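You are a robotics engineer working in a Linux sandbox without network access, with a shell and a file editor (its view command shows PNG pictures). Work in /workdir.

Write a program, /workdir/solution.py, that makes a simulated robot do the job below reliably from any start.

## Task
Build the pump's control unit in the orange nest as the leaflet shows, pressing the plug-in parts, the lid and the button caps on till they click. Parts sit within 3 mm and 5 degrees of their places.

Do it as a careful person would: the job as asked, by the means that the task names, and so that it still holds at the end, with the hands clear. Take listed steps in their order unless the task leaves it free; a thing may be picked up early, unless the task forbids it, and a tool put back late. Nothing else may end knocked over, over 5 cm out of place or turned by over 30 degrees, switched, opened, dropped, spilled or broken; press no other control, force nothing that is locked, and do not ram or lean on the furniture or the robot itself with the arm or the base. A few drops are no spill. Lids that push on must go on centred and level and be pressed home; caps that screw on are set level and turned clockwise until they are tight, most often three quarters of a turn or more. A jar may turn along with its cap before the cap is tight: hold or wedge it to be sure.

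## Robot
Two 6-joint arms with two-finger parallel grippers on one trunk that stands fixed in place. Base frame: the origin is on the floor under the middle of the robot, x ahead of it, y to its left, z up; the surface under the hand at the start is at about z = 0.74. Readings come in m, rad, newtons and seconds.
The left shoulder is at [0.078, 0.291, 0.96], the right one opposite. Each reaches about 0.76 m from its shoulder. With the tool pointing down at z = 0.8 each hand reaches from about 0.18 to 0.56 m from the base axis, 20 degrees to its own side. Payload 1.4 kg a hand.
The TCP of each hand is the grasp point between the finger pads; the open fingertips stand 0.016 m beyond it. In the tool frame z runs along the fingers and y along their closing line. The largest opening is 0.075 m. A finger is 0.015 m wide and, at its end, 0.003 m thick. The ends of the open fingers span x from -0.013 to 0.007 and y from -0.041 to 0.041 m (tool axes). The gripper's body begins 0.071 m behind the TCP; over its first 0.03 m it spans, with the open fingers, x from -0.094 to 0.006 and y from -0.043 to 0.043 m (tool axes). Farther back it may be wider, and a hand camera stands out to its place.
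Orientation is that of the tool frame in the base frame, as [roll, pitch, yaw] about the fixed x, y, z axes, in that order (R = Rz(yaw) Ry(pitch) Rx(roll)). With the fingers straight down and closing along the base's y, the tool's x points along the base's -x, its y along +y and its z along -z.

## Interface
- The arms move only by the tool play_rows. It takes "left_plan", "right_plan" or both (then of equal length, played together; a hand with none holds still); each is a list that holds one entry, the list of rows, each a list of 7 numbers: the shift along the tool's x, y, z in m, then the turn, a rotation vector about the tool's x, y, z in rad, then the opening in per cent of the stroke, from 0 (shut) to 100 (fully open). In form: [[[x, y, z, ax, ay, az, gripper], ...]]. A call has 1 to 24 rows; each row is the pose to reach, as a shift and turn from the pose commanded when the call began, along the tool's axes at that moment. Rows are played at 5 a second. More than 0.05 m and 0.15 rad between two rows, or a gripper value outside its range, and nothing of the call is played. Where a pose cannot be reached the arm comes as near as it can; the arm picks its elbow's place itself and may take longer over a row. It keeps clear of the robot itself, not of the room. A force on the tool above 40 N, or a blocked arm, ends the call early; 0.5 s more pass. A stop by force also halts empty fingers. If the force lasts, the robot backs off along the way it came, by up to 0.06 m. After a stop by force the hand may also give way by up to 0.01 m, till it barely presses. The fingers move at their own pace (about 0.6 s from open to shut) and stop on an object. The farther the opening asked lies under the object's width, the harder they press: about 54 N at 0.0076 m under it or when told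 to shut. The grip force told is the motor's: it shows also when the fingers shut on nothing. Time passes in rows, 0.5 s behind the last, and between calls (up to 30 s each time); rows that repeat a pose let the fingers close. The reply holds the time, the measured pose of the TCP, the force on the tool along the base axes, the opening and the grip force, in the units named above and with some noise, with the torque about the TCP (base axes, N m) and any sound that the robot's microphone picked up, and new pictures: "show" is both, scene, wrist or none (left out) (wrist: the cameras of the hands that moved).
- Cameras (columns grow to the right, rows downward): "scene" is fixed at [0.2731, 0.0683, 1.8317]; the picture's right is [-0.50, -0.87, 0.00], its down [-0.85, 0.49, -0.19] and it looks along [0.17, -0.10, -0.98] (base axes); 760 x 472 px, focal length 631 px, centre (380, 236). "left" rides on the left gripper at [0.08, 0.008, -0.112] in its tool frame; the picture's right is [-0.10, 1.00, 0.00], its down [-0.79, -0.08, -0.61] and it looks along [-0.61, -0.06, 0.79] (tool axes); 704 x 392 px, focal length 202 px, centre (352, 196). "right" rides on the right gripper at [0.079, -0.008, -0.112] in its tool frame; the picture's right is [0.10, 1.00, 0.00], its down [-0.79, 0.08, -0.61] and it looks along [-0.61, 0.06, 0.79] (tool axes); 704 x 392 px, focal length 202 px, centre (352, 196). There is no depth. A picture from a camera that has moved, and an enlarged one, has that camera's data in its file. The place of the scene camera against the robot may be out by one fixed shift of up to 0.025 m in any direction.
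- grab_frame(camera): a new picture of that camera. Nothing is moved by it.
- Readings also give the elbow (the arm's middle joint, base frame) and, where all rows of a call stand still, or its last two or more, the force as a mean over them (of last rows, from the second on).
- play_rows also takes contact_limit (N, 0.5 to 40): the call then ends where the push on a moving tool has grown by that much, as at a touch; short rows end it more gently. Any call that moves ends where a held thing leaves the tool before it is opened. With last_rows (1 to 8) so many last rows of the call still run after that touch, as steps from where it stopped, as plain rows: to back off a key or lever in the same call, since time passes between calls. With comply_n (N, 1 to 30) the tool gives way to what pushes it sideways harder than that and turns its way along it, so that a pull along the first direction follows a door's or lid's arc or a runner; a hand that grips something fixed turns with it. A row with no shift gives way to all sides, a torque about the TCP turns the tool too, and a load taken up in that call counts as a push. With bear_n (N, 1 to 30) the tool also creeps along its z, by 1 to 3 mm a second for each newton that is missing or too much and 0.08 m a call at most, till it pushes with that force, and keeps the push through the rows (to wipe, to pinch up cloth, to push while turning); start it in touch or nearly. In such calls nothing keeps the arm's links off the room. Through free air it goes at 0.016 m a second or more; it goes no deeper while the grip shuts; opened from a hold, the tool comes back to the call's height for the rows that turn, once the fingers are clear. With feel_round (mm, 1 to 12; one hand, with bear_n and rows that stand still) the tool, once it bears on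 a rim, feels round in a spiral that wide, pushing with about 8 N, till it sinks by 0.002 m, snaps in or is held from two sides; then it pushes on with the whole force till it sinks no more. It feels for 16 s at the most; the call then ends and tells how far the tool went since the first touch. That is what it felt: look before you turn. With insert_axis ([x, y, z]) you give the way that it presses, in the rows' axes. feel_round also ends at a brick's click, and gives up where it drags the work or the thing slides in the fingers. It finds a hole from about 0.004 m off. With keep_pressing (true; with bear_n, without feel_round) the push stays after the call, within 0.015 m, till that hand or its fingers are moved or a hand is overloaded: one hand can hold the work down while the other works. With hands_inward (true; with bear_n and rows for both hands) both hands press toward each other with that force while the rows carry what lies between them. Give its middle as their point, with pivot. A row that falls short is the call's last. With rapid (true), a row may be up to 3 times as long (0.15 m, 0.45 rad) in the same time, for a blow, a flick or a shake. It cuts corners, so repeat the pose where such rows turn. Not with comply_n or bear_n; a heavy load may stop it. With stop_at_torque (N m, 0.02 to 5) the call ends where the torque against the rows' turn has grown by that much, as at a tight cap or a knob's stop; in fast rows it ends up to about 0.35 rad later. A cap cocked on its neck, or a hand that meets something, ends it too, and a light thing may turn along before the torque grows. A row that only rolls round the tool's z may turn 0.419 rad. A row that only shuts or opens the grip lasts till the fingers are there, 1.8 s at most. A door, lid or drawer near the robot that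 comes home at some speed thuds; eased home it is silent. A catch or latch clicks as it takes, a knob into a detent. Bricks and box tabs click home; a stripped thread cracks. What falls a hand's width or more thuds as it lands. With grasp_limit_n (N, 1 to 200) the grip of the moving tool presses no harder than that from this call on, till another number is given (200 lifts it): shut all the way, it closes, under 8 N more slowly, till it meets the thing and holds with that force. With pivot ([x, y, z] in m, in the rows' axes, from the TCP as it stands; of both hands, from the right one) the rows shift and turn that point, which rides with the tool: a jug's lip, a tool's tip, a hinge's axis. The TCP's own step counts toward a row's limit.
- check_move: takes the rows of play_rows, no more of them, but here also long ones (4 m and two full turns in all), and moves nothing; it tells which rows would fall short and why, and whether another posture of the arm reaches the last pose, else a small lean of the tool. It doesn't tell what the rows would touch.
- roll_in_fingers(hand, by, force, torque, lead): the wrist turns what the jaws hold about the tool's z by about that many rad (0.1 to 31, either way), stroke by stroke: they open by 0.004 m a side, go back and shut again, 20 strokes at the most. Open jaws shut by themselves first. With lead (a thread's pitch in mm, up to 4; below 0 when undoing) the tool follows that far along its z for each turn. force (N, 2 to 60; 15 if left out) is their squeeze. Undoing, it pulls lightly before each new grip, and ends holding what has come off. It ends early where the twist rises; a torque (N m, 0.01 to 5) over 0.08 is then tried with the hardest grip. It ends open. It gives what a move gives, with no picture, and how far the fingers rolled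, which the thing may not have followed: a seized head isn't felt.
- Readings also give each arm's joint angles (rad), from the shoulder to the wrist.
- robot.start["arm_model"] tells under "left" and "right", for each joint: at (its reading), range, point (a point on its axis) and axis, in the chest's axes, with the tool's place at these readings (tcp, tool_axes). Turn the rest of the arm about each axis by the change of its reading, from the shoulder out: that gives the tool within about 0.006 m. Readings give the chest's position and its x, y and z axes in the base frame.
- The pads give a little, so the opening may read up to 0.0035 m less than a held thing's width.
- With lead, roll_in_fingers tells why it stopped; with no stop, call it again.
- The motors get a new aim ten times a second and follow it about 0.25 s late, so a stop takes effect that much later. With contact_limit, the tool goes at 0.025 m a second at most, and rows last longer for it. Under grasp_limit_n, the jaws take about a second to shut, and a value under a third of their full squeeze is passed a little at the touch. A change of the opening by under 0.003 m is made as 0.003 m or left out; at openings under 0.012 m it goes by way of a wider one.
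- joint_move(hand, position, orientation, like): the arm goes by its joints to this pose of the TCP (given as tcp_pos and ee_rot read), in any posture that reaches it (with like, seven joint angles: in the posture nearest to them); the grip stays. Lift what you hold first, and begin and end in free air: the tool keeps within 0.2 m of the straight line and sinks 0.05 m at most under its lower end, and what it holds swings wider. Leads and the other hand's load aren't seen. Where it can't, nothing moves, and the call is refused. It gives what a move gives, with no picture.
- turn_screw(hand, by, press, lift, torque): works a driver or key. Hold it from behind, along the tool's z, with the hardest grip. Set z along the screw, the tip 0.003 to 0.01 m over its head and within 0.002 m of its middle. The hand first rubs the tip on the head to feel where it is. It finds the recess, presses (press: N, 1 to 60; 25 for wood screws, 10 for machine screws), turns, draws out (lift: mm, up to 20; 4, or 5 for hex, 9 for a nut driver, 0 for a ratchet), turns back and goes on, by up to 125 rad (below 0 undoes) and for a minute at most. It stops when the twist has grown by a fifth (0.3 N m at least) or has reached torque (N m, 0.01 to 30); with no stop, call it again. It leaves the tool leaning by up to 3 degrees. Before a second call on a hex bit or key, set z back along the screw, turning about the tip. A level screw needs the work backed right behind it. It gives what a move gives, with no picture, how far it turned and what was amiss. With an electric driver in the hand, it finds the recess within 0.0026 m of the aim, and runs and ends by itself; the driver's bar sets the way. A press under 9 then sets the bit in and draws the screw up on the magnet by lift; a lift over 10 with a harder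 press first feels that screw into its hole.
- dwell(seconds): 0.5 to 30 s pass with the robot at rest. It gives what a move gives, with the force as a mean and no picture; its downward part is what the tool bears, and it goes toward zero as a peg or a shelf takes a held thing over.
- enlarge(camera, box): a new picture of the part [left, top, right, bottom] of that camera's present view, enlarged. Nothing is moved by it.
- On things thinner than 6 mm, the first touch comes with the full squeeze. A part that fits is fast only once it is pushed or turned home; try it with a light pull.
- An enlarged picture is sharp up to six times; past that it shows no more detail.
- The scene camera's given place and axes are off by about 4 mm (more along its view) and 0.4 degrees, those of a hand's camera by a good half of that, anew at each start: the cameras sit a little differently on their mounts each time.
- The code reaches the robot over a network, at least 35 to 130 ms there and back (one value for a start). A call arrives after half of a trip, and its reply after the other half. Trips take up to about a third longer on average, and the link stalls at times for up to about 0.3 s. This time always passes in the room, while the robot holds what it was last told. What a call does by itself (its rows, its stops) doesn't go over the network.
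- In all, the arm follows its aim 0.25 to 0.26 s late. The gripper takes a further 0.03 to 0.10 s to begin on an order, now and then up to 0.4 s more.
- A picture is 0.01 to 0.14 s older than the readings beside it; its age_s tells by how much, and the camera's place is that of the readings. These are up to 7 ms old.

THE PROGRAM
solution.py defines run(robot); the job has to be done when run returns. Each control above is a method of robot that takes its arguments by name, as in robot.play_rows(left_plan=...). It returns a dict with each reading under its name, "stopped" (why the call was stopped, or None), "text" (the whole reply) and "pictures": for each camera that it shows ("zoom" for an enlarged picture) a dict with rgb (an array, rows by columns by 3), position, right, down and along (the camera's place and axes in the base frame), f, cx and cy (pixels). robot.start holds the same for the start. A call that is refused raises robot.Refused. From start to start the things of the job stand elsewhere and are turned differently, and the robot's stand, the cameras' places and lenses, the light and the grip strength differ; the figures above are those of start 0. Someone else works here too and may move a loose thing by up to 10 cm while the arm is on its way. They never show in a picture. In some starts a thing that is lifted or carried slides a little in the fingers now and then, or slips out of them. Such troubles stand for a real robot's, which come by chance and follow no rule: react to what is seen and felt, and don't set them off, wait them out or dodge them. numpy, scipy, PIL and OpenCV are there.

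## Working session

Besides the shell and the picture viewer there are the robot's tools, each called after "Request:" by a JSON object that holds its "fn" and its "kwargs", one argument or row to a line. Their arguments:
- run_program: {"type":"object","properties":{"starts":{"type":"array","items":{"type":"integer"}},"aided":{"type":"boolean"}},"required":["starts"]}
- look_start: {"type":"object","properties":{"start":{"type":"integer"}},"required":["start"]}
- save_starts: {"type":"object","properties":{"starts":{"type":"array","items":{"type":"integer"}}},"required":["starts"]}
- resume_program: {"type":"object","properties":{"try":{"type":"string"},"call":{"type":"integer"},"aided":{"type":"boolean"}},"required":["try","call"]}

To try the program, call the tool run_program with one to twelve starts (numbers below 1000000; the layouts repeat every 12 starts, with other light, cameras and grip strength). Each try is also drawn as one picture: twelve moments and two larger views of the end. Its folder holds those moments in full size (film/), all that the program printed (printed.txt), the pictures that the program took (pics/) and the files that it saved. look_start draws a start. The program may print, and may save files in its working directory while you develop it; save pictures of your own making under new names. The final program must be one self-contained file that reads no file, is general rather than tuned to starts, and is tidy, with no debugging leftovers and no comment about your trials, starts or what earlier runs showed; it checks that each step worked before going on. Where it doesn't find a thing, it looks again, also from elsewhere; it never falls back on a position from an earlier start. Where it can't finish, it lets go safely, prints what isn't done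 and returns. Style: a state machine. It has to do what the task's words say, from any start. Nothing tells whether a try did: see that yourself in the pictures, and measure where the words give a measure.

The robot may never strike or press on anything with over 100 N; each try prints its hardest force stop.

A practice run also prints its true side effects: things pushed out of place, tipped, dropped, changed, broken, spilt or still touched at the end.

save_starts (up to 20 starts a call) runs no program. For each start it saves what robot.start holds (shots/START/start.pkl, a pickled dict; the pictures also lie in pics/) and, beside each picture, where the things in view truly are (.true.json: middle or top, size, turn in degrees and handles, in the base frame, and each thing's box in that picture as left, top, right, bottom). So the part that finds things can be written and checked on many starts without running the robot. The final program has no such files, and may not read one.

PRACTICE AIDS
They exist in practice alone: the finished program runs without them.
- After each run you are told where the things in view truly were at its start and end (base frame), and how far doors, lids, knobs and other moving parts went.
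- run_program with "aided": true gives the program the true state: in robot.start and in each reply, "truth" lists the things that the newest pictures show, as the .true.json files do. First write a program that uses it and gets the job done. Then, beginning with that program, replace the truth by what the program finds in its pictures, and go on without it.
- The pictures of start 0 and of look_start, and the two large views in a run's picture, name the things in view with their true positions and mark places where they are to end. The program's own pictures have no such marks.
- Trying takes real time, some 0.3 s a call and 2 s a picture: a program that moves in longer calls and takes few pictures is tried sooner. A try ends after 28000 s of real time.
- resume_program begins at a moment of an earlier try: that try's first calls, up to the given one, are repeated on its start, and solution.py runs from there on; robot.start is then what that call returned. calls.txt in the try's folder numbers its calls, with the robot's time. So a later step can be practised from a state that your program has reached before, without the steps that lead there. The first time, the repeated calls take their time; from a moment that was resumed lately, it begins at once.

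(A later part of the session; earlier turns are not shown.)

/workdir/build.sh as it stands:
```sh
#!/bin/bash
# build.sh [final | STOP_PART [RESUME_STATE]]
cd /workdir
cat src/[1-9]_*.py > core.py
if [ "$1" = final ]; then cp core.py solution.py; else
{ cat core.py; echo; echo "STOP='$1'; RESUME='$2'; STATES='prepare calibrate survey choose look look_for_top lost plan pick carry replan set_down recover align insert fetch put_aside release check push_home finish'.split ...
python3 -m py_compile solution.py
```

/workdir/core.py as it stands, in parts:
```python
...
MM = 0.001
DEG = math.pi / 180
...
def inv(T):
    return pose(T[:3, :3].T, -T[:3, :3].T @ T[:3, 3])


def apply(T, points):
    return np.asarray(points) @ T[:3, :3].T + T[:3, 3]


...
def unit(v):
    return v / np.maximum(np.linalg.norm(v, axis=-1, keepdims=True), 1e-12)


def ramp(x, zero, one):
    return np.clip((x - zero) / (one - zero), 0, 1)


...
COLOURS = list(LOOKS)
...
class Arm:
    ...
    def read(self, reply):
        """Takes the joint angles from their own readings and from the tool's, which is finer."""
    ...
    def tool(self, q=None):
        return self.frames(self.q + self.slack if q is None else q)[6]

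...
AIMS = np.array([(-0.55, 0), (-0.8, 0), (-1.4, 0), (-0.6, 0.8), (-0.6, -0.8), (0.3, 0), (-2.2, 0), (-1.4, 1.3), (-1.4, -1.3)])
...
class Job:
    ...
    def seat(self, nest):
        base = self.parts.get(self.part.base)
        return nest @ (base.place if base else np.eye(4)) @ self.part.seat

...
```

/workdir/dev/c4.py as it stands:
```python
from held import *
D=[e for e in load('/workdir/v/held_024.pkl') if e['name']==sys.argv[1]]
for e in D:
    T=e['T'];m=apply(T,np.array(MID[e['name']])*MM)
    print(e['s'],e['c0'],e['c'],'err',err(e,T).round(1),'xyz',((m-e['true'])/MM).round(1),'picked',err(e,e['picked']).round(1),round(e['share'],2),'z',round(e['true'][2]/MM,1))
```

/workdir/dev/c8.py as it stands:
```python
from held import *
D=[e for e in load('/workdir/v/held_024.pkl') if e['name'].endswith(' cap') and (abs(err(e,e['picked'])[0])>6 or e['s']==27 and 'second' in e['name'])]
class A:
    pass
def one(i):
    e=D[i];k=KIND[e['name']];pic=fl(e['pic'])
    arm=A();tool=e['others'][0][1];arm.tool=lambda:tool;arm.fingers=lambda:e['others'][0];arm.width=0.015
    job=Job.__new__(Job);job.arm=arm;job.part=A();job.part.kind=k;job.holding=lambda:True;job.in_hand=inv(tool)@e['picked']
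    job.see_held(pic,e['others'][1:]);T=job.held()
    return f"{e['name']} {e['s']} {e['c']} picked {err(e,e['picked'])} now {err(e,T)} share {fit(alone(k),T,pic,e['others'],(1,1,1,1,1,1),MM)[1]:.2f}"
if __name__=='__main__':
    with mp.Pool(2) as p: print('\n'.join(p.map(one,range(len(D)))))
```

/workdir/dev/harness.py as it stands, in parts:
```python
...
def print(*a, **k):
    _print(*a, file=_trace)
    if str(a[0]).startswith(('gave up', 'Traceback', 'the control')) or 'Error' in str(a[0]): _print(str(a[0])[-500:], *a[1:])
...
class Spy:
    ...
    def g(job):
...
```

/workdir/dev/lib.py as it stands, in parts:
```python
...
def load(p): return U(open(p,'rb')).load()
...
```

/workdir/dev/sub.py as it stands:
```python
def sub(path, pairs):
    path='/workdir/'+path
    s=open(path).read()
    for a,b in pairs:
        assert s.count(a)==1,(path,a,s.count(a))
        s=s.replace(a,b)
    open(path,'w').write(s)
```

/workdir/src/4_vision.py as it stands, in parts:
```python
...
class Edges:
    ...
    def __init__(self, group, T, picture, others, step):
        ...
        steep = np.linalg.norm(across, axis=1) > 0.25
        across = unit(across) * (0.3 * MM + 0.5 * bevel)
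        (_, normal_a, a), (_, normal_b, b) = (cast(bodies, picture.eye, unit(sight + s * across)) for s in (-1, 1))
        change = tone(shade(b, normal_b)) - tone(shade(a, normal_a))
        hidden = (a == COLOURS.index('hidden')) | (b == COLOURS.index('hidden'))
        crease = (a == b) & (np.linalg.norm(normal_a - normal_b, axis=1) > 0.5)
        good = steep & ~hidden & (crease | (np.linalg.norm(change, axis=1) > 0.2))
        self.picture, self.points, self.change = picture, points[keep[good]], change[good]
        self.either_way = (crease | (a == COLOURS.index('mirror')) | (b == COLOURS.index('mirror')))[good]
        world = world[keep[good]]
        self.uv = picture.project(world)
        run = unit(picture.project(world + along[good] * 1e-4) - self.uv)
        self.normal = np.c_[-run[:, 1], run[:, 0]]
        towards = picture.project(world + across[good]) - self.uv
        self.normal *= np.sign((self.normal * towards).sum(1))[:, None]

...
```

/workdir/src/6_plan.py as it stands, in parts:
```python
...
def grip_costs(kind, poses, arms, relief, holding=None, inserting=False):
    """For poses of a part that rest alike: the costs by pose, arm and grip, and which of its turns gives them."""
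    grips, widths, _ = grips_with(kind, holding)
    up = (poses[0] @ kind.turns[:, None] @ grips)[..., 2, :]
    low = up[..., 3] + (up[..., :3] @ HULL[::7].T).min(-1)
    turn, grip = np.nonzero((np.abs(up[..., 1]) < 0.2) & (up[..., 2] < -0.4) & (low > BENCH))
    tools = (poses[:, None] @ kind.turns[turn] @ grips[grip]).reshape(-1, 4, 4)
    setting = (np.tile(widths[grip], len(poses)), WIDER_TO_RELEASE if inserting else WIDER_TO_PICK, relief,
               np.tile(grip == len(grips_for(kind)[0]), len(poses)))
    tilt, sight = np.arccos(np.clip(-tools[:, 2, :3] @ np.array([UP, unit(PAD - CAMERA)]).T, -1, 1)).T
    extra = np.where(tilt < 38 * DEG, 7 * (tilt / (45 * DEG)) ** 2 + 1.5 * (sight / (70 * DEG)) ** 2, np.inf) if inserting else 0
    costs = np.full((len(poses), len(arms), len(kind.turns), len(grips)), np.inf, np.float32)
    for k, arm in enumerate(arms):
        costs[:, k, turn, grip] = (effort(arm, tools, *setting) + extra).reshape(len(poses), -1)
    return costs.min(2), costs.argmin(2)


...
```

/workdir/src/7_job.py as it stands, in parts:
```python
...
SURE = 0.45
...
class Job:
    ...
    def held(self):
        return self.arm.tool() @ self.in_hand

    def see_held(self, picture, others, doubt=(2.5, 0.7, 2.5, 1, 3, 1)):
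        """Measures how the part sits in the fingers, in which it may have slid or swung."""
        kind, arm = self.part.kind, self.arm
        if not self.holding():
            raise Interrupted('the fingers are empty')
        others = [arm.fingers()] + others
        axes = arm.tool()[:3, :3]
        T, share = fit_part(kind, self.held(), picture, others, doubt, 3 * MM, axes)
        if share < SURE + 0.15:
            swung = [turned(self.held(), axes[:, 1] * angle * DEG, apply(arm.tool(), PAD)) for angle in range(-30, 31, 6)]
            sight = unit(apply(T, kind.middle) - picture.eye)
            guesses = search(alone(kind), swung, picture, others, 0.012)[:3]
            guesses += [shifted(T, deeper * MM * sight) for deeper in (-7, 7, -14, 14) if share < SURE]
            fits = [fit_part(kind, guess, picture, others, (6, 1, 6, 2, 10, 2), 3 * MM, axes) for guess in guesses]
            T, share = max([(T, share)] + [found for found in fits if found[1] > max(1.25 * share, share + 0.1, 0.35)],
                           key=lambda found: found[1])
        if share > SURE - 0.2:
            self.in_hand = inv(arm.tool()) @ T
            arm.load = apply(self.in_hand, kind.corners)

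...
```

```bash
cd /workdir/dev && python3 - <<'EOF'
from sub import sub
sub('src/4_vision.py',[("""        self.either_way = (crease | (a == COLOURS.index('mirror')) | (b == COLOURS.index('mirror')))[good]
""","""        against_room = unit(sight)[:, 2] > -0.35
        self.either_way = (crease | against_room | (a == COLOURS.index('mirror')) | (b == COLOURS.index('mirror')))[good]
""")])
sub('src/6_plan.py',[("""    extra = np.where(tilt < 38 * DEG, 7 * (tilt / (45 * DEG)) ** 2 + 1.5 * (sight / (70 * DEG)) ** 2, np.inf) if inserting else 0
""","""    extra = 7 * (tilt / (45 * DEG)) ** 2 + 1.5 * (sight / (70 * DEG)) ** 2 + 2 * kind.round * ramp(sight, 25 * DEG, 10 * DEG)
    extra = np.where(tilt < 38 * DEG, extra, np.inf) if inserting else 0
""")])
EOF
cd .. && ./build.sh && cd dev && python3 c8.py
```

```text
second white cap 27 884 picked [-1.51 -3.54 -1.14] now [-10.33  -1.1   -0.26] share 0.58
second white cap 27 896 picked [-1.65 -2.76 -2.71] now [-4.7  -1.97 -1.24] share 0.48
second white cap 27 907 picked [-1.32 -1.65 -2.74] now [-1.73 -1.25 -0.23] share 0.52
second white cap 27 916 picked [-1.33 -2.99 -1.43] now [-0.99 -1.63 -1.01] share 0.52
second white cap 28 866 picked [-7.88  0.73 -1.08] now [-11.65   0.27  -0.7 ] share 0.36
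second white cap 28 875 picked [-8.46  0.3  -1.03] now [-10.9   -0.07  -0.68] share 0.42
second white cap 28 877 picked [-8.85  0.68 -0.79] now [-14.04   0.15  -1.54] share 0.42
second white cap 28 881 picked [-8.62  0.65 -0.81] now [-0.01  0.13 -0.47] share 0.59
second white cap 28 894 picked [-7.99  0.55 -0.46] now [-8.81  0.23 -0.07] share 0.43
second white cap 28 897 picked [-9.2   0.81 -0.91] now [-11.88   0.38  -0.2 ] share 0.43
second white cap 28 906 picked [-8.26  1.33 -1.11] now [-7.16  0.84 -0.93] share 0.40
second white cap 28 910 picked [-8.97  1.3  -1.62] now [-8.86  0.74 -1.52] share 0.50
second white cap 28 913 picked [-8.43  0.49 -1.85] now [-8.66 -0.16 -1.61] share 0.52
second white cap 28 916 picked [-8.37  0.53 -0.93] now [-9.13 -0.13 -0.65] share 0.51
second white cap 28 919 picked [-8.91  1.37 -0.99] now [-10.31   0.98  -0.69] share 0.54
second white cap 28 922 picked [-8.75  1.3  -0.98] now [-10.75   0.96  -0.8 ] share 0.52
yellow cap 33 779 picked [-9.46  0.64 -1.11] now [ 3.33 -0.48 -0.68] share 0.48
yellow cap 33 787 picked [-9.75  0.91 -1.19] now [ 0.98  0.55 -0.61] share 0.60
yellow cap 33 792 picked [-9.51  0.46 -0.47] now [1.35 0.1  0.12] share 0.61
yellow cap 33 800 picked [-9.08  0.84 -1.33] now [ 2.54  0.53 -0.91] share 0.51
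yellow cap 33 805 picked [-9.02  1.13 -0.88] now [-0.86  1.1  -0.38] share 0.52
yellow cap 33 816 picked [-8.78  0.41 -0.56] now [ 2.41  0.08 -0.01] share 0.55
yellow cap 33 827 picked [-8.87  1.08 -0.7 ] now [ 1.76  0.71 -0.07] share 0.61
second white cap 34 830 picked [-12.19   0.8   -0.4 ] now [0.28 0.41 0.48] share 0.57
second white cap 34 841 picked [-12.51   0.17  -1.02] now [-14.7    0.24  -1.23] share 0.41
```

```bash
cd /workdir/dev && cat > c11.py <<'EOF'
from held import *
s,a,b,name=int(sys.argv[1]),int(sys.argv[2]),int(sys.argv[3]),sys.argv[4];d=f'/workdir/runs/024_start{s}';log={l[0]:l for l in pickle.load(open(d+'/log.pkl','rb'))[0]}
job=load(f'{d}/state_{a:04d}.pkl')[0];arm=job.step.arm;g=job.step.source@job.step.grip
print('plan: cap in tool',apply(inv(job.step.grip),job.part.kind.middle)/MM)
for c in range(a+1,b):
    l=log[c];r=l[3]
    if arm.hand+'_joint angles' in r: arm.read(r)
    ts=[t for t in r.get('truth',[]) or [] if t['name']==name]
    t=min(ts,key=lambda t:np.linalg.norm(np.array(t['centre'])-g[:3,3])) if ts else None
    print(c,l[1],arm.tool(arm.q)[:3,3]/MM,np.degrees(arm.q).round(),round(arm.width/MM,1),t and (t['centre'],t['tilt'],apply(inv(arm.tool(arm.q)),np.array(t['centre']))/MM))
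EOF
python3 c11.py 34 813 828 'white button cap'; python3 c11.py 28 852 864 'white button cap'
```

```text
plan: cap in tool [ 3.25  0.   13.41]
814 play_rows [636.86  26.57 841.84] [26. 67. 43. 22. 19. 15.] 74.8 ([0.639, 0.036, 0.746], 0, array([68.19,  4.73, 67.87]))
815 enlarge [636.86  26.57 841.84] [26. 67. 43. 22. 19. 15.] 74.8 ([0.639, 0.036, 0.746], 0, array([68.19,  4.73, 67.87]))
816 play_rows [636.56  26.94 782.1 ] [26. 72. 48. 12. 19. 15.] 31.3 ([0.639, 0.036, 0.746], 0, array([22.27,  4.33, 29.6 ]))
817 play_rows [637.56  26.47 777.89] [26. 72. 47. 12. 19. 15.] 31.3 ([0.639, 0.036, 0.746], 0, array([19.24,  5.29, 26.67]))
818 play_rows [636.33  26.65 758.58] [26. 74. 47. 10. 19. 15.] 31.3 ([0.639, 0.036, 0.746], 0, array([ 3.92,  4.13, 14.84]))
819 play_rows [638.15  25.89 758.86] [26. 74. 47. 10. 19. 15.] 31.3 ([0.639, 0.036, 0.746], 0, array([ 4.62,  6.05, 14.51]))
820 play_rows [637.12  27.11 758.09] [26. 75. 48. 10. 19. 15.] 31.3 ([0.639, 0.036, 0.746], 0, array([ 4.22,  4.36, 13.85]))
821 play_rows [636.4   27.72 758.55] [26. 74. 47. 10. 18. 15.] 31.3 ([0.639, 0.036, 0.746], 0, array([ 4.42,  3.63, 14.15]))
822 play_rows [636.2   27.35 756.93] [26. 75. 48. 10. 18. 15.] 31.3 ([0.639, 0.036, 0.746], 0, array([ 2.94,  3.63, 13.43]))
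823 play_rows [636.82  26.93 757.3 ] [26. 74. 48. 10. 18. 15.] 14.5 ([0.642, 0.035, 0.746], 1, array([ 2.55,  1.47, 14.53]))
824 play_rows [635.71  26.1  773.35] [26. 72. 48. 12. 18. 15.] 14.5 ([0.641, 0.034, 0.761], 0, array([ 3.3 ,  1.26, 15.18]))
825 play_rows [636.17  26.36 847.72] [26. 66. 43. 22. 18. 15.] 14.5 ([0.642, 0.034, 0.835], 1, array([ 3.58,  0.73, 15.52]))
826 play_rows [333.91  -6.1  846.11] [ 47.  11. 139. -20.  -1.  -2.] 14.5 ([0.499, 0.099, 0.805], 90, array([-90.62, -42.83, 173.04]))
827 enlarge [333.91  -6.1  846.11] [ 47.  11. 139. -20.  -1.  -2.] 14.5 ([0.499, 0.099, 0.805], 90, array([-90.62, -42.83, 173.04]))
plan: cap in tool [ 3.25  0.   13.41]
853 play_rows [ 728.61 -161.59  852.37] [12. 66. 43. 16.  0.  0.] 75.0 ([0.734, -0.161, 0.746], 0, array([79.81, -1.37, 70.52]))
854 enlarge [ 728.61 -161.59  852.37] [12. 66. 43. 16.  0.  0.] 75.0 ([0.734, -0.161, 0.746], 0, array([79.81, -1.37, 70.52]))
855 play_rows [ 724.54 -165.16  774.8 ] [12. 72. 47.  7. -3. -2.] 30.9 ([0.734, -0.161, 0.746], 0, array([15.38,  2.74, 26.32]))
856 play_rows [ 725.12 -163.4   775.77] [13. 72. 48.  7. -4. -2.] 30.9 ([0.734, -0.161, 0.746], 0, array([16.81,  1.27, 26.2 ]))
857 play_rows [ 725.63 -163.95  757.16] [13. 74. 48.  4. -3. -2.] 30.9 ([0.734, -0.161, 0.746], 0, array([ 2.98,  1.74, 13.84]))
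858 play_rows [ 724.5  -164.4   755.86] [12. 74. 48.  4. -3. -2.] 30.9 ([0.734, -0.161, 0.746], 0, array([ 1.14,  2.  , 13.92]))
859 play_rows [ 724.57 -164.28  756.05] [12. 74. 48.  4. -3. -2.] 14.5 ([0.734, -0.162, 0.746], 0, array([ 1.44,  0.89, 13.87]))
860 play_rows [ 720.27 -165.76  763.6 ] [12. 73. 48.  7. -3. -2.] 14.5 ([0.73, -0.163, 0.752], 2, array([ 2.01,  1.35, 15.2 ]))
861 play_rows [ 719.82 -165.44  839.39] [12. 67. 41. 20. -3. -2.] 14.5 ([0.73, -0.163, 0.827], 2, array([ 2.18,  0.97, 16.05]))
862 play_rows [335.03  -7.62 843.21] [ 49.  10. 140. -23.  -4.  -3.] 14.5 ([0.341, -0.002, 0.831], 1, array([ 4.03, -0.21, 14.14]))
863 enlarge [335.03  -7.62 843.21] [ 49.  10. 140. -23.  -4.  -3.] 14.5 ([0.501, 0.085, 0.804], 0, array([-88.48, -50.49, 165.17]))
```

```bash
cd /workdir/dev && python3 - <<'EOF'
from sub import sub
sub('src/7_job.py',[("""        if share > SURE - 0.2:
            self.in_hand""","""        if share > (0.25 if np.linalg.norm((T - self.held())[:3] @ np.r_[kind.middle, 1]) < 3 * MM else 0.38):
            self.in_hand""")])
EOF
cd .. && ./build.sh; cd dev; grep -l Rall *.py; cat t21.py
```

```text
t29.py
t7.py
from lib import *
import time,multiprocessing as mp
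NAMES={'black case':CASE,'heat sink':SINK,'circuit board':BOARD,'capacitor':CAPACITOR,'relay':RELAY,'fuse carrier':FUSE,'number display':DISPLAY,'blue lid':LID,'red button cap':RED_CAP,'yellow button cap':YELLOW_CAP,'white button cap':WHITE_CAP}
D=[(s,)+r for s in range(12,24) for r in load(f'/workdir/runs/019_start{s}/close.pkl')]
def one(i):
    s,n,t,pic,fing,nest=D[i];k=NAMES[n];rng=np.random.default_rng(i)
    T,sc=recognise(k,np.r_[t['centre'][:2]+rng.normal(0,0.004,2),BENCH],fl(pic),[(fing[0],fing[1]),(NEST.solids,nest)],0.025)
    c=apply(T,(k.lo+k.hi)/2);tilt=math.degrees(math.acos(min(1,abs(T[2,2]))))
    c2=apply(rested(k,T),(k.lo+k.hi)/2)
    return i,T,sc,np.linalg.norm((c2-t['centre'])[:2])*1000,(c[2]-t['centre'][2])*1000,abs(tilt-min(t['tilt'],180-t['tilt']))
if __name__=='__main__':
    t0=time.time();want=sys.argv[1].split(',') if len(sys.argv)>1 else ['']
    idx=[i for i,d in enumerate(D) if any(w in d[1] for w in want)]
    with mp.Pool(2) as p: R=p.map(one,idx)
    pickle.dump(R,open('/tmp/R.pkl','wb'))
    for n in NAMES:
        r=[x for x in R if D[x[0]][1]==n]
        if r: print(f'{n[:9]:9s} xy {np.median([x[3] for x in r]):.1f} dz {np.median([x[4] for x in r]):.1f}+-{np.std([x[4] for x in r]):.1f}',' '.join(f'{x[2]*100:.0f}'+(f'!{x[0]}' if x[3]>2.8 or x[5]>8 or abs(x[4])>3.5 else '') for x in r))
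    print(round(time.time()-t0),'s')
```

```bash
cd /workdir/dev && python3 t21.py
```

```text
black cas xy 1.6 dz 0.2+-0.7 79 68 76 78 59 70 78 58 57 77 76 64
heat sink xy 1.4 dz -0.7+-2.3 64!11 64!21 76 68 74 73 71 67 64 67 27!130 74
circuit b xy 1.5 dz -1.0+-0.7 72 59 66 68 64 67 44 64 65 70 63 63!140
capacitor xy 1.4 dz 0.6+-1.3 69 68 76 63 70 65 75 71 73 75 76 69
relay     xy 1.6 dz -0.7+-1.0 75 64 73 70 63 58 22 66 67 69 57 58
fuse carr xy 1.4 dz 0.1+-1.9 78 49!12 50 65 70 40 31!75 74 39!99 53 34 55
number di xy 1.0 dz 0.4+-2.0 71 68 68 76 68 63 68 79 73 67!113 74 55
blue lid  xy 1.7 dz -0.6+-0.8 80 77!15 73 80 80 76 77 76 79 75 80 77
red butto xy 1.3 dz -0.1+-0.6 92!7 91 85 77 93 73 77 94 97 95 92 69
yellow bu xy 1.8 dz -0.1+-1.6 86 56 96 97 72 80 71 73 84 86!110 95 61
white but xy 1.3 dz 0.1+-1.0 96 96 95 89 86 89 89 94 95 82 82 83 89 95 95 88 89 93 91 91 90 83 92!134 97
56 s
```

Request:
{"fn": "run_program", "kwargs": {
  "starts": [36,37,38,39,40,41,42,43,44,45,46,47],
  "aided": true
}}

```text
start 36: the program ran to its end; ended at 2030 s after 1048 calls; force stops 0; side effects: none; picture: runs/025_start36/film.png
truly, at the start (base frame, m): black case middle [0.447, 0.318, 0.75], turned -103.0 degrees; heat sink middle [0.634, 0.463, 0.756], turned 100.0 degrees; circuit board middle [0.631, 0.285, 0.754], turned -40.0 degrees; capacitor middle [0.387, 0.016, 0.75], turned -155.0 degrees; relay middle [0.475, -0.042, 0.746], turned -124.0 degrees; fuse carrier middle [0.74, -0.192, 0.746], turned 107.0 degrees; number display middle [0.419, -0.114, 0.749], turned 140.0 degrees; blue lid middle [0.607, -0.128, 0.763], turned 64.0 degrees; red button cap middle [0.33, 0.02, 0.746], turned -21.0 degrees; yellow button cap middle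 [0.638, 0.036, 0.746], turned 165.0 degrees; white button cap middle [0.425, -0.252, 0.746], turned -120.0 degrees; white button cap middle [0.446, -0.311, 0.746], turned -106.0 degrees
truly, at the end (base frame, m): 
gave up: too many fetches for the yellow cap
the control unit is built

start 37: the program ran to its end; ended at 1508 s after 756 calls; force stops 0; side effects: none; picture: runs/025_start37/film.png
truly, at the start (base frame, m): black case middle [0.549, 0.215, 0.75], turned -170.0 degrees; heat sink middle [0.674, 0.196, 0.756], turned -16.0 degrees; circuit board middle [0.578, 0.409, 0.754], turned -115.0 degrees; capacitor middle [0.382, 0.187, 0.75], turned -39.0 degrees; relay middle [0.38, -0.017, 0.746], turned -121.0 degrees; fuse carrier middle [0.574, -0.42, 0.746], turned -159.0 degrees; number display middle [0.329, -0.338, 0.749], turned 9.0 degrees; blue lid middle [0.618, -0.184, 0.763], turned 42.0 degrees; red button cap middle [0.332, 0.022, 0.746], turned -146.0 degrees; yellow button cap middle [0.327, -0.088, 0.746], turned 179.0 degrees; white button cap middle [0.401, -0.106, 0.746], turned -23.0 degrees; white button cap middle [0.511, -0.408, 0.746], turned -164.0 degrees
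truly, at the end (base frame, m): black case middle [0.519, 0.05, 0.758], turned -90.0 degrees; heat sink middle [0.519, 0.103, 0.768], turned 90.0 degrees; circuit board middle [0.519, 0.04, 0.771], turned -90.0 degrees; number display middle [0.547, 0.052, 0.776], turned -90.0 degrees; blue lid middle [0.528, 0.05, 0.785], turned -90.0 degrees; red button cap middle [0.499, 0.095, 0.804], turned -96.0 degrees; yellow button cap middle [0.499, 0.065, 0.804], turned -160.0 degrees; white button cap middle [0.5, 0.035, 0.804], turned -9.0 degrees; white button cap middle [0.5, 0.005, 0.804], turned -124.0 degrees
the control unit is built

start 38: the program ran to its end; ended at 2099 s after 1106 calls; force stops 0; side effects: none; picture: runs/025_start38/film.png
truly, at the start (base frame, m): black case middle [0.371, 0.178, 0.75], turned 32.0 degrees; heat sink middle [0.604, 0.142, 0.756], turned 25.0 degrees; circuit board middle [0.568, 0.247, 0.754], turned -165.0 degrees; capacitor middle [0.306, -0.282, 0.75], turned 76.0 degrees; relay middle [0.361, -0.397, 0.746], turned 145.0 degrees; fuse carrier middle [0.439, -0.438, 0.746], turned -12.0 degrees; number display middle [0.239, -0.108, 0.749], turned -114.0 degrees; blue lid middle [0.584, -0.218, 0.763], turned 105.0 degrees; red button cap middle [0.607, -0.456, 0.746], turned -14.0 degrees; yellow button cap middle [0.456, -0.261, 0.746], turned 115.0 degrees; white button cap middle [0.262, -0.201, 0.746], turned -171.0 degrees; white button cap middle [0.342, -0.138, 0.746], turned 176.0 degrees
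truly, at the end (base frame, m): black case middle [0.52, 0.0, 0.758], turned -90.0 degrees; heat sink middle [0.52, 0.052, 0.768], turned 90.0 degrees; circuit board middle [0.52, -0.011, 0.771], turned -90.0 degrees; fuse carrier middle [0.464, -0.401, 0.749], turned 125.0 degrees; number display middle [0.548, 0.002, 0.776], turned 91.0 degrees; blue lid middle [0.529, 0.0, 0.785], turned -90.0 degrees; red button cap middle [0.5, 0.045, 0.804], turned 50.0 degrees; yellow button cap middle [0.5, 0.015, 0.804], turned 138.0 degrees; white button cap middle [0.5, -0.015, 0.804], turned 121.0 degrees; white button cap middle [0.5, -0.045, 0.804], turned 164.0 degrees
gave up: dev cap fuse carrier
the control unit is built

start 39: the program ran to its end; ended at 329 s after 160 calls; force stops 0; side effects: none; picture: runs/025_start39/film.png
truly, at the start (base frame, m): black case middle [0.29, 0.307, 0.75], turned -119.0 degrees; heat sink middle [0.477, 0.483, 0.756], turned 155.0 degrees; circuit board middle [0.569, 0.283, 0.754], turned 19.0 degrees; capacitor middle [0.632, -0.285, 0.75], turned -42.0 degrees; relay middle [0.475, -0.034, 0.746], turned 90.0 degrees; fuse carrier middle [0.438, -0.117, 0.746], turned 101.0 degrees; number display middle [0.35, -0.125, 0.749], turned -70.0 degrees; blue lid middle [0.608, -0.159, 0.763], turned -88.0 degrees; red button cap middle [0.405, 0.037, 0.746], turned -48.0 degrees; yellow button cap middle [0.467, -0.226, 0.746], turned -51.0 degrees; white button cap middle [0.591, -0.411, 0.746], turned -83.0 degrees; white button cap middle [0.518, -0.258, 0.746], turned 23.0 degrees
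truly, at the end (base frame, m): black case middle [0.499, 0.09, 0.768], turned -94.0 degrees; heat sink middle [0.477, 0.483, 0.756], turned 155.0 degrees; circuit board middle [0.569, 0.283, 0.754], turned 19.0 degrees; capacitor middle [0.632, -0.285, 0.75], turned -42.0 degrees; relay middle [0.475, -0.034, 0.746], turned 90.0 degrees; fuse carrier middle [0.438, -0.117, 0.746], turned 101.0 degrees; number display middle [0.35, -0.125, 0.749], turned -70.0 degrees; blue lid middle [0.608, -0.159, 0.763], turned -88.0 degrees; red button cap middle [0.405, 0.037, 0.746], turned -48.0 degrees; yellow button cap middle [0.467, -0.226, 0.746], turned -51.0 degrees; white button cap middle [0.591, -0.411, 0.746], turned -83.0 degrees; white button cap middle [0.518, -0.258, 0.746], turned 23.0 degrees; leaflet middle [0.825, 0.128, 0.873], turned -91.0 degrees
gave up: too many surveys for the case

start 40: the program ran to its end; ended at 1625 s after 812 calls; force stops 0; side effects: none; picture: runs/025_start40/film.png
truly, at the start (base frame, m): black case middle [0.313, 0.242, 0.75], turned 16.0 degrees; heat sink middle [0.606, 0.239, 0.756], turned 101.0 degrees; circuit board middle [0.629, 0.467, 0.754], turned 95.0 degrees; capacitor middle [0.646, 0.102, 0.75], turned -117.0 degrees; relay middle [0.518, -0.284, 0.746], turned 47.0 degrees; fuse carrier middle [0.354, -0.149, 0.746], turned 55.0 degrees; number display middle [0.409, -0.018, 0.749], turned -68.0 degrees; blue lid middle [0.558, -0.066, 0.763], turned 18.0 degrees; red button cap middle [0.292, -0.01, 0.746], turned 137.0 degrees; yellow button cap middle [0.496, -0.384, 0.746], turned -41.0 degrees; white button cap middle [0.735, -0.16, 0.746], turned 19.0 degrees;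 white button cap middle [0.497, -0.239, 0.746], turned 20.0 degrees
truly, at the end (base frame, m): black case middle [0.519, 0.1, 0.758], turned -90.0 degrees; heat sink middle [0.519, 0.153, 0.768], turned 90.0 degrees; circuit board middle [0.519, 0.09, 0.771], turned -90.0 degrees; capacitor middle [0.492, 0.057, 0.774], turned -89.0 degrees; relay middle [0.485, 0.115, 0.771], turned -88.0 degrees; number display middle [0.547, 0.103, 0.776], turned 90.0 degrees; blue lid middle [0.528, 0.1, 0.785], turned -90.0 degrees; red button cap middle [0.499, 0.145, 0.804], turned -172.0 degrees; yellow button cap middle [0.499, 0.115, 0.804], turned -16.0 degrees; white button cap middle [0.5, 0.055, 0.804], turned 31.0 degrees; white button cap middle [0.5, 0.085, 0.804], turned -56.0 degrees
the control unit is built

start 41: the program ran to its end; ended at 1493 s after 758 calls; force stops 0; side effects: none; picture: runs/025_start41/film.png
truly, at the start (base frame, m): black case middle [0.485, 0.345, 0.75], turned 168.0 degrees; heat sink middle [0.422, 0.526, 0.756], turned -145.0 degrees; circuit board middle [0.68, 0.417, 0.754], turned 141.0 degrees; capacitor middle [0.425, 0.113, 0.75], turned -40.0 degrees; relay middle [0.445, 0.221, 0.746], turned 117.0 degrees; fuse carrier middle [0.439, 0.172, 0.746], turned -154.0 degrees; number display middle [0.525, -0.04, 0.749], turned 82.0 degrees; blue lid middle [0.656, -0.074, 0.763], turned 102.0 degrees; red button cap middle [0.442, -0.119, 0.746], turned -63.0 degrees; yellow button cap middle [0.456, -0.009, 0.746], turned 18.0 degrees; white button cap middle [0.344, -0.01, 0.746], turned 46.0 degrees; white button cap middle [0.361, 0.039, 0.746], turned -175.0 degrees
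truly, at the end (base frame, m): black case middle [0.57, 0.15, 0.758], turned -90.0 degrees; number display middle [0.597, 0.152, 0.776], turned -90.0 degrees; blue lid middle [0.579, 0.15, 0.785], turned -90.0 degrees; red button cap middle [0.55, 0.195, 0.804], turned -88.0 degrees; yellow button cap middle [0.55, 0.165, 0.804], turned 47.0 degrees; white button cap middle [0.55, 0.105, 0.804], turned 127.0 degrees; white button cap middle [0.55, 0.135, 0.804], turned 40.0 degrees
the control unit is built

start 42: the program ran to its end; ended at 1744 s after 909 calls; force stops 0; side effects: none; picture: runs/025_start42/film.png
truly, at the start (base frame, m): black case middle [0.389, 0.128, 0.75], turned -90.0 degrees; heat sink middle [0.636, 0.168, 0.756], turned -37.0 degrees; circuit board middle [0.417, 0.311, 0.754], turned 92.0 degrees; capacitor middle [0.4, -0.212, 0.75], turned 158.0 degrees; relay middle [0.272, -0.147, 0.746], turned -78.0 degrees; fuse carrier middle [0.314, -0.298, 0.746], turned -95.0 degrees; number display middle [0.371, -0.062, 0.749], turned 85.0 degrees; blue lid middle [0.567, -0.269, 0.763], turned -41.0 degrees; red button cap middle [0.639, -0.076, 0.746], turned 81.0 degrees; yellow button cap middle [0.413, -0.424, 0.746], turned -145.0 degrees; white button cap middle [0.533, -0.387, 0.746], turned -179.0 degrees; white button cap middle [0.597, -0.456, 0.746], turned 150.0 degrees
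truly, at the end (base frame, m): black case middle [0.519, -0.051, 0.758], turned -90.0 degrees; heat sink middle [0.52, 0.001, 0.768], turned -90.0 degrees; circuit board middle [0.519, -0.061, 0.771], turned -90.0 degrees; capacitor middle [0.492, -0.093, 0.775], turned 29.0 degrees; relay middle [0.485, -0.037, 0.771], turned -92.0 degrees; number display middle [0.547, -0.049, 0.776], turned 90.0 degrees; blue lid middle [0.528, -0.051, 0.785], turned -90.0 degrees; red button cap middle [0.499, -0.006, 0.804], turned -118.0 degrees; yellow button cap middle [0.499, -0.036, 0.804], turned -98.0 degrees; white button cap middle [0.499, -0.096, 0.804], turned 77.0 degrees; white button cap middle [0.499, -0.066, 0.804], turned 105.0 degrees
the control unit is built

start 43: the program ran to its end; ended at 1977 s after 976 calls; force stops 0; side effects: none; picture: runs/025_start43/film.png
truly, at the start (base frame, m): black case middle [0.497, 0.311, 0.75], turned 96.0 degrees; heat sink middle [0.301, 0.311, 0.756], turned 91.0 degrees; circuit board middle [0.624, 0.289, 0.754], turned 0.0 degrees; capacitor middle [0.311, -0.112, 0.75], turned -100.0 degrees; relay middle [0.449, -0.224, 0.746], turned 165.0 degrees; fuse carrier middle [0.632, 0.062, 0.746], turned 67.0 degrees; number display middle [0.693, -0.021, 0.749], turned 49.0 degrees; blue lid middle [0.579, -0.097, 0.763], turned -113.0 degrees; red button cap middle [0.522, -0.229, 0.746], turned -72.0 degrees; yellow button cap middle [0.583, -0.296, 0.746], turned -58.0 degrees; white button cap middle [0.365, 0.105, 0.746], turned 120.0 degrees; white button cap middle [0.449, -0.078, 0.746], turned 34.0 degrees
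truly, at the end (base frame, m): black case middle [0.519, 0.1, 0.758], turned -90.0 degrees; number display middle [0.547, 0.103, 0.776], turned 90.0 degrees; blue lid middle [0.528, 0.1, 0.785], turned -90.0 degrees; red button cap middle [0.499, 0.145, 0.804], turned -74.0 degrees; yellow button cap middle [0.461, 0.401, 0.748], turned 147.0 degrees; white button cap middle [0.499, 0.085, 0.804], turned 118.0 degrees; white button cap middle [0.5, 0.055, 0.804], turned 45.0 degrees
gave up: too many fetches for the yellow cap
the control unit is built

start 44: the program ran to its end; ended at 1819 s after 929 calls; force stops 0; side effects: none; picture: runs/025_start44/film.png
truly, at the start (base frame, m): black case middle [0.412, 0.295, 0.75], turned -25.0 degrees; heat sink middle [0.537, 0.438, 0.756], turned 140.0 degrees; circuit board middle [0.661, 0.224, 0.754], turned 15.0 degrees; capacitor middle [0.397, -0.113, 0.75], turned 143.0 degrees; relay middle [0.399, -0.023, 0.746], turned 44.0 degrees; fuse carrier middle [0.371, -0.247, 0.746], turned 122.0 degrees; number display middle [0.69, -0.335, 0.749], turned 149.0 degrees; blue lid middle [0.595, -0.152, 0.763], turned 173.0 degrees; red button cap middle [0.454, -0.352, 0.746], turned 93.0 degrees; yellow button cap middle [0.537, -0.406, 0.746], turned 90.0 degrees; white button cap middle [0.319, -0.23, 0.746], turned 63.0 degrees; white button cap middle [0.46, -0.09, 0.746], turned -110.0 degrees
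truly, at the end (base frame, m): black case middle [0.569, 0.049, 0.758], turned -90.0 degrees; circuit board middle [0.569, 0.039, 0.771], turned -90.0 degrees; capacitor middle [0.542, 0.005, 0.774], turned -60.0 degrees; relay middle [0.535, 0.063, 0.771], turned 91.0 degrees; fuse carrier middle [0.581, 0.003, 0.768], turned -89.0 degrees; number display middle [0.597, 0.051, 0.776], turned -90.0 degrees; blue lid middle [0.578, 0.05, 0.785], turned -89.0 degrees; red button cap middle [0.549, 0.094, 0.804], turned 72.0 degrees; yellow button cap middle [0.549, 0.064, 0.804], turned -154.0 degrees; white button cap middle [0.55, 0.004, 0.804], turned 23.0 degrees; white button cap middle [0.55, 0.034, 0.804], turned -67.0 degrees
the control unit is built

start 45: the program ran to its end; ended at 1577 s after 781 calls; force stops 0; side effects: none; picture: runs/025_start45/film.png
truly, at the start (base frame, m): black case middle [0.457, 0.551, 0.75], turned 80.0 degrees; heat sink middle [0.285, 0.307, 0.756], turned -34.0 degrees; circuit board middle [0.607, 0.391, 0.754], turned 83.0 degrees; capacitor middle [0.438, 0.265, 0.75], turned -99.0 degrees; relay middle [0.498, -0.304, 0.746], turned -123.0 degrees; fuse carrier middle [0.252, -0.145, 0.746], turned -73.0 degrees; number display middle [0.656, -0.126, 0.749], turned 97.0 degrees; blue lid middle [0.555, -0.067, 0.763], turned 95.0 degrees; red button cap middle [0.435, -0.127, 0.746], turned -32.0 degrees; yellow button cap middle [0.73, -0.163, 0.746], turned -20.0 degrees; white button cap middle [0.53, -0.219, 0.746], turned -4.0 degrees; white button cap middle [0.649, 0.092, 0.746], turned 85.0 degrees
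truly, at the end (base frame, m): black case middle [0.519, 0.15, 0.758], turned -90.0 degrees; circuit board middle [0.519, 0.14, 0.771], turned -90.0 degrees; capacitor middle [0.492, 0.107, 0.774], turned 88.0 degrees; number display middle [0.547, 0.153, 0.776], turned 90.0 degrees; blue lid middle [0.528, 0.151, 0.785], turned -90.0 degrees; red button cap middle [0.499, 0.195, 0.804], turned -76.0 degrees; yellow button cap middle [0.499, 0.165, 0.804], turned -22.0 degrees; white button cap middle [0.5, 0.105, 0.804], turned -42.0 degrees; white button cap middle [0.499, 0.135, 0.804], turned 17.0 degrees
the control unit is built

start 46: the program ran to its end; ended at 1551 s after 789 calls; force stops 0; side effects: none; picture: runs/025_start46/film.png
truly, at the start (base frame, m): black case middle [0.273, 0.223, 0.75], turned -58.0 degrees; heat sink middle [0.625, 0.314, 0.756], turned 114.0 degrees; circuit board middle [0.477, 0.449, 0.754], turned -172.0 degrees; capacitor middle [0.682, 0.116, 0.75], turned -162.0 degrees; relay middle [0.254, 0.014, 0.746], turned 167.0 degrees; fuse carrier middle [0.361, -0.1, 0.746], turned -77.0 degrees; number display middle [0.4, -0.042, 0.749], turned 8.0 degrees; blue lid middle [0.628, -0.172, 0.763], turned 99.0 degrees; red button cap middle [0.457, -0.154, 0.746], turned -152.0 degrees; yellow button cap middle [0.557, -0.377, 0.746], turned 148.0 degrees; white button cap middle [0.504, -0.074, 0.746], turned 106.0 degrees; white button cap middle [0.639, 0.036, 0.746], turned 42.0 degrees
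truly, at the end (base frame, m): black case middle [0.52, 0.1, 0.758], turned -90.0 degrees; heat sink middle [0.519, 0.152, 0.768], turned -90.0 degrees; circuit board middle [0.519, 0.09, 0.771], turned -90.0 degrees; capacitor middle [0.492, 0.056, 0.774], turned -162.0 degrees; number display middle [0.547, 0.103, 0.776], turned -90.0 degrees; blue lid middle [0.529, 0.1, 0.785], turned -90.0 degrees; red button cap middle [0.5, 0.145, 0.804], turned 2.0 degrees; yellow button cap middle [0.5, 0.115, 0.804], turned -64.0 degrees; white button cap middle [0.499, 0.085, 0.804], turned 57.0 degrees; white button cap middle [0.499, 0.055, 0.804], turned -145.0 degrees
the control unit is built

start 47: the program ran to its end; ended at 1603 s after 831 calls; force stops 0; side effects: none; picture: runs/025_start47/film.png
truly, at the start (base frame, m): black case middle [0.527, 0.455, 0.75], turned -52.0 degrees; heat sink middle [0.61, 0.317, 0.756], turned -8.0 degrees; circuit board middle [0.65, 0.115, 0.754], turned -98.0 degrees; capacitor middle [0.364, 0.148, 0.75], turned 91.0 degrees; relay middle [0.343, 0.014, 0.746], turned 51.0 degrees; fuse carrier middle [0.559, -0.231, 0.746], turned 128.0 degrees; number display middle [0.411, -0.037, 0.749], turned 118.0 degrees; blue lid middle [0.626, -0.04, 0.763], turned -87.0 degrees; red button cap middle [0.405, 0.052, 0.746], turned 90.0 degrees; yellow button cap middle [0.455, -0.185, 0.746], turned -147.0 degrees; white button cap middle [0.672, -0.148, 0.746], turned 144.0 degrees; white button cap middle [0.404, -0.107, 0.746], turned 97.0 degrees
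truly, at the end (base frame, m): black case middle [0.519, 0.15, 0.758], turned -90.0 degrees; circuit board middle [0.519, 0.14, 0.771], turned -90.0 degrees; capacitor middle [0.492, 0.107, 0.774], turned -163.0 degrees; relay middle [0.485, 0.165, 0.771], turned 91.0 degrees; number display middle [0.547, 0.153, 0.776], turned -90.0 degrees; blue lid middle [0.528, 0.15, 0.785], turned -90.0 degrees; red button cap middle [0.499, 0.195, 0.804], turned 135.0 degrees; yellow button cap middle [0.499, 0.165, 0.804], turned -155.0 degrees; white button cap middle [0.5, 0.105, 0.804], turned 8.0 degrees; white button cap middle [0.5, 0.135, 0.804], turned 148.0 degrees
the control unit is built
```

```bash
cd /workdir; for s in 36 43; do echo == $s; sed -n '/plan yellow cap/,/gave up/p' runs/025_start$s/trace.txt | grep -v '^\[.*choose' | cut -c1-150 | sed 's/ [0-9]*r\]/]/' | head -50; done
```

```text
== 36
[783 1525s] plan yellow cap
[783 1525s] fetch yellow cap
[783 1525s] pick yellow cap
      fit 788 find_again/yellow=0.87
[788 1540s] plan yellow cap
      right w=16 [634  28 757] tilt 50 q [24 75 45 13 28 24] -> bench up=1.0 [334  -6 757] tilt 50 q [ 49  31 143 -47  -2  -4]
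[788 1540s] pick yellow cap
      fit 790 find_again/yellow=0.80
[802 1567s] carry yellow cap
      fit 805 see_held/yellow=0.68
[805 1572s] set_down yellow cap
      > 806 stopped in row 7 (right hand): the held thing left the tool; the commanded pose is now the measured one
move interrupted: stopped in row 7 (right hand): the held thing left the tool; the commanded pose is now the measured one
[806 1574s] recover yellow cap
[809 1579s] lost yellow cap
[812 1585s] look yellow cap
      fit 814 recognise/yellow=0.58
[814 1587s] plan yellow cap
[814 1587s] fetch yellow cap
[814 1587s] pick yellow cap
      fit 816 find_again/yellow=0.66
[822 1604s] carry yellow cap
[822 1604s] put_aside yellow cap
[824 1611s] set_down yellow cap
[831 1624s] look yellow cap
      fit 833 recognise/yellow=0.81
[833 1626s] plan yellow cap
[833 1626s] fetch yellow cap
[833 1626s] pick yellow cap
      fit 835 find_again/yellow=0.87
[842 1644s] carry yellow cap
[842 1644s] put_aside yellow cap
[844 1648s] set_down yellow cap
[851 1661s] look yellow cap
      fit 853 recognise/yellow=0.79
[853 1663s] plan yellow cap
[853 1663s] fetch yellow cap
[853 1663s] pick yellow cap
      fit 855 find_again/yellow=0.82
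[861 1681s] carry yellow cap
[861 1681s] put_aside yellow cap
[863 1684s] set_down yellow cap
[870 1698s] look yellow cap
      fit 872 recognise/yellow=0.80
[872 1700s] plan yellow cap
[872 1700s] fetch yellow cap
[872 1700s] pick yellow cap
      fit 874 find_again/yellow=0.85
[880 1717s] carry yellow cap
[880 1717s] put_aside yellow cap
== 43
[715 1459s] plan yellow cap
      right w=16 [ 579 -296  758] tilt 20 q [ 0 60 64 36  1 -3] -> bench up=1.0 [339   0 758] tilt 20 q [ 47  39 104  24 -13 -49]
[715 1459s] pick yellow cap
      fit 720 find_again/yellow=0.76
[732 1497s] carry yellow cap
      fit 735 see_held/yellow=0.57
[735 1502s] set_down yellow cap
[744 1521s] plan yellow cap
      left w=16 [343   0 758] tilt 0 q [-43  52  82  47   0  40] -> SEAT [498 114 816] tilt 0 q [-29  52  66  62   0 -95]
[744 1521s] pick yellow cap
      fit 748 find_again/yellow=0.75
[755 1545s] carry yellow cap
      > 757 stopped in row 15 (left hand): the held thing left the tool; the commanded pose is now the measured one
move interrupted: stopped in row 15 (left hand): the held thing left the tool; the commanded pose is now the measured one
[757 1551s] recover yellow cap
[759 1554s] lost yellow cap
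[761 1557s] look yellow cap
      fit 763 recognise/yellow=0.75
[763 1560s] plan yellow cap
[763 1560s] fetch yellow cap
[763 1560s] pick yellow cap
      fit 765 find_again/yellow=0.79
[771 1578s] carry yellow cap
[771 1578s] put_aside yellow cap
[773 1584s] set_down yellow cap
[780 1598s] look yellow cap
      fit 782 recognise/yellow=0.84
[782 1600s] look_for_top yellow cap
      fit 784 find_again/yellow=0.81
[784 1604s] plan yellow cap
[784 1604s] fetch yellow cap
[784 1604s] pick yellow cap
      fit 786 find_again/yellow=0.79
[792 1621s] carry yellow cap
[792 1621s] put_aside yellow cap
[794 1625s] set_down yellow cap
[801 1639s] look yellow cap
      fit 803 recognise/yellow=0.82
[803 1641s] plan yellow cap
[803 1641s] fetch yellow cap
[803 1641s] pick yellow cap
      fit 805 find_again/yellow=0.78
[811 1658s] carry yellow cap
[811 1658s] put_aside yellow cap
[813 1663s] set_down yellow cap
[820 1677s] look yellow cap
      fit 822 recognise/yellow=0.80
[822 1679s] plan yellow cap
[822 1679s] fetch yellow cap
[822 1679s] pick yellow cap
```

```bash
cd /workdir && sed -n '/plan fuse/,/gave up/p' runs/025_start38/trace.txt | grep -v '^\[.*choose' | cut -c1-170 | sed 's/ [0-9]*r\]/]/' | head -90
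```

```text
[355 700s] plan fuse carrier
      right w=24 [ 435 -446  761] tilt -40 q [-40  68  66  68  37 -56] -> bench up=1.0 [340 -15 757] tilt 50 q [ 32  34 129 -16  43  43]
[355 700s] pick fuse carrier
      fit 359 find_again/brown=0.56
[365 722s] carry fuse carrier
      fit 369 see_held/brown=0.71
[369 731s] set_down fuse carrier
[376 744s] plan fuse carrier
      right w=12 [343  -1 769] tilt -10 q [ 39  58  70  61   9 -41] -> SEAT [532 -45 787] tilt -10 q [  20   63   54   59   12 -113]
[376 744s] pick fuse carrier
      fit 378 find_again/brown=0.69
[384 760s] carry fuse carrier
      fit 387 see_held/brown=0.49
[387 765s] align fuse carrier
   off [-3.64 10.89  0.64] [4.08 2.25 2.76] gap 44.7
      fit 388 see_station/green=0.57 see_held/brown=0.53
   off [0.4  1.29 0.01] [ 0.3   0.13 -0.72] gap 6.9
      fit 393 see_station/green=0.59 see_held/brown=0.46
   off [0.56 0.4  0.  ] [ 0.33  0.01 -0.53] gap 5.4
      fit 395 see_station/green=0.59 see_held/brown=0.44
[395 776s] insert fuse carrier
   lowered [-0.07 -0.39  5.29] [ 0.09 -0.02 -0.34] False
   pressed 7 False
   pressed 13 False
   pressed 19 False
   borne [-3.65  1.28  0.21] [ 0.52  0.82 -0.33] False
   seen [ 0.21 -0.34  5.31] [-0.06 -1.    0.02]
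      fit 401 see_station/green=0.56 see_held/brown=0.49
[402 791s] align fuse carrier
   off [-1.13  3.29 -0.  ] [ 0.83  0.17 -0.61] gap 3.1
      fit 403 see_station/green=0.58 see_held/brown=0.47
   off [-1.02 -0.34  0.01] [ 0.29 -0.15 -1.05] gap 5.9
      fit 414 see_station/green=0.59 see_held/brown=0.44
   off [ 2.19  0.56 -0.01] [-0.51 -1.7   0.25] gap 4.7
      fit 419 see_station/green=0.60 see_held/brown=0.46
   off [ 0.62  0.93 -0.  ] [-0.6   1.11 -0.5 ] gap 5.5
      fit 423 see_station/green=0.60 see_held/brown=0.45
   off [ 0.98  1.54 -0.  ] [-0.54 -0.05  0.17] gap 4.6
      fit 433 see_station/green=0.59 see_held/brown=0.50
   off [-0.21  0.17  0.  ] [-0.61 -0.45 -0.88] gap 4.5
      fit 443 see_station/green=0.59 see_held/brown=0.45
[443 863s] insert fuse carrier
   lowered [-1.65 -1.04  5.9 ] [-0.89 -0.65 -0.8 ] False
   pressed 7 False
   pressed 13 False
   pressed 19 False
   borne [-5.02  0.86  0.76] [-0.51  0.21 -0.79] False
   seen [ 0.58 -0.25  6.37] [-0.81 -1.48 -0.71]
      fit 449 see_station/green=0.57 see_held/brown=0.47
[450 877s] align fuse carrier
   off [-0.93  3.49 -0.  ] [ 0.82 -0.15 -1.29] gap 3.5
      fit 451 see_station/green=0.59 see_held/brown=0.47
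   off [-0.65 -0.54  0.  ] [-0.06 -0.18 -0.38] gap 3.4
      fit 458 see_station/green=0.59 see_held/brown=0.48
   off [ 0.38  0.8  -0.  ] [-0.16 -0.25  0.24] gap 3.7
      fit 460 see_station/green=0.60 see_held/brown=0.53
   off [-0.33  0.09  0.  ] [-0.05 -0.16 -0.7 ] gap 3.4
      fit 462 see_station/green=0.58 see_held/brown=0.46
[462 895s] insert fuse carrier
   lowered [-3.6   0.87  4.97] [ 0.07 -0.13 -0.68] False
   pressed 7 False
   pressed 13 False
   pressed 19 False
   borne [-6.68  3.29  0.89] [ 0.41  0.73 -0.67] False
   seen [-1.26  1.91  6.96] [ 0.22 -0.11 -1.2 ]
      fit 468 see_station/green=0.59 see_held/brown=0.45
[469 909s] align fuse carrier
   off [-4.09  7.75  0.01] [ 1.9   0.83 -1.48] gap 2.2
      fit 470 see_station/green=0.60 see_held/brown=0.42
   off [-0.12  0.12  0.  ] [ 0.2   0.02 -0.73] gap 5.4
      fit 476 see_station/green=0.58 see_held/brown=0.43
[476 919s] insert fuse carrier
   lowered [-0.92 -0.5   5.27] [ 0.1   0.09 -0.71] False
   pressed 7 False
   pressed 13 False
   pressed 19 False
   borne [-4.84  1.03 -0.02] [ 0.39  0.86 -0.84] False
   seen [ 0.17 -0.42  5.22] [-0.76 -1.01 -0.25]
      fit 482 see_station/green=0.58 see_held/brown=0.47
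[483 934s] align fuse carrier
   off [-1.    5.16  0.  ] [ 0.73  0.24 -0.71] gap 1.8
      fit 484 see_station/green=0.59 see_held/brown=0.50
   off [0.34 0.67 0.01] [-0.22 -0.24 -0.06] gap 7.5
      fit 489 see_station/green=0.59 see_held/brown=0.49
   off [ 0.72  0.3  -0.  ] [-0.47 -0.19 -0.26] gap 2.6
      fit 493 see_station/green=0.58 see_held/brown=0.45
[493 949s] insert fuse carrier
   lowered [-1.1  -0.94  4.98] [-0.71 -0.27 -0.15] False
   pressed 7 False
   pressed 13 False
```

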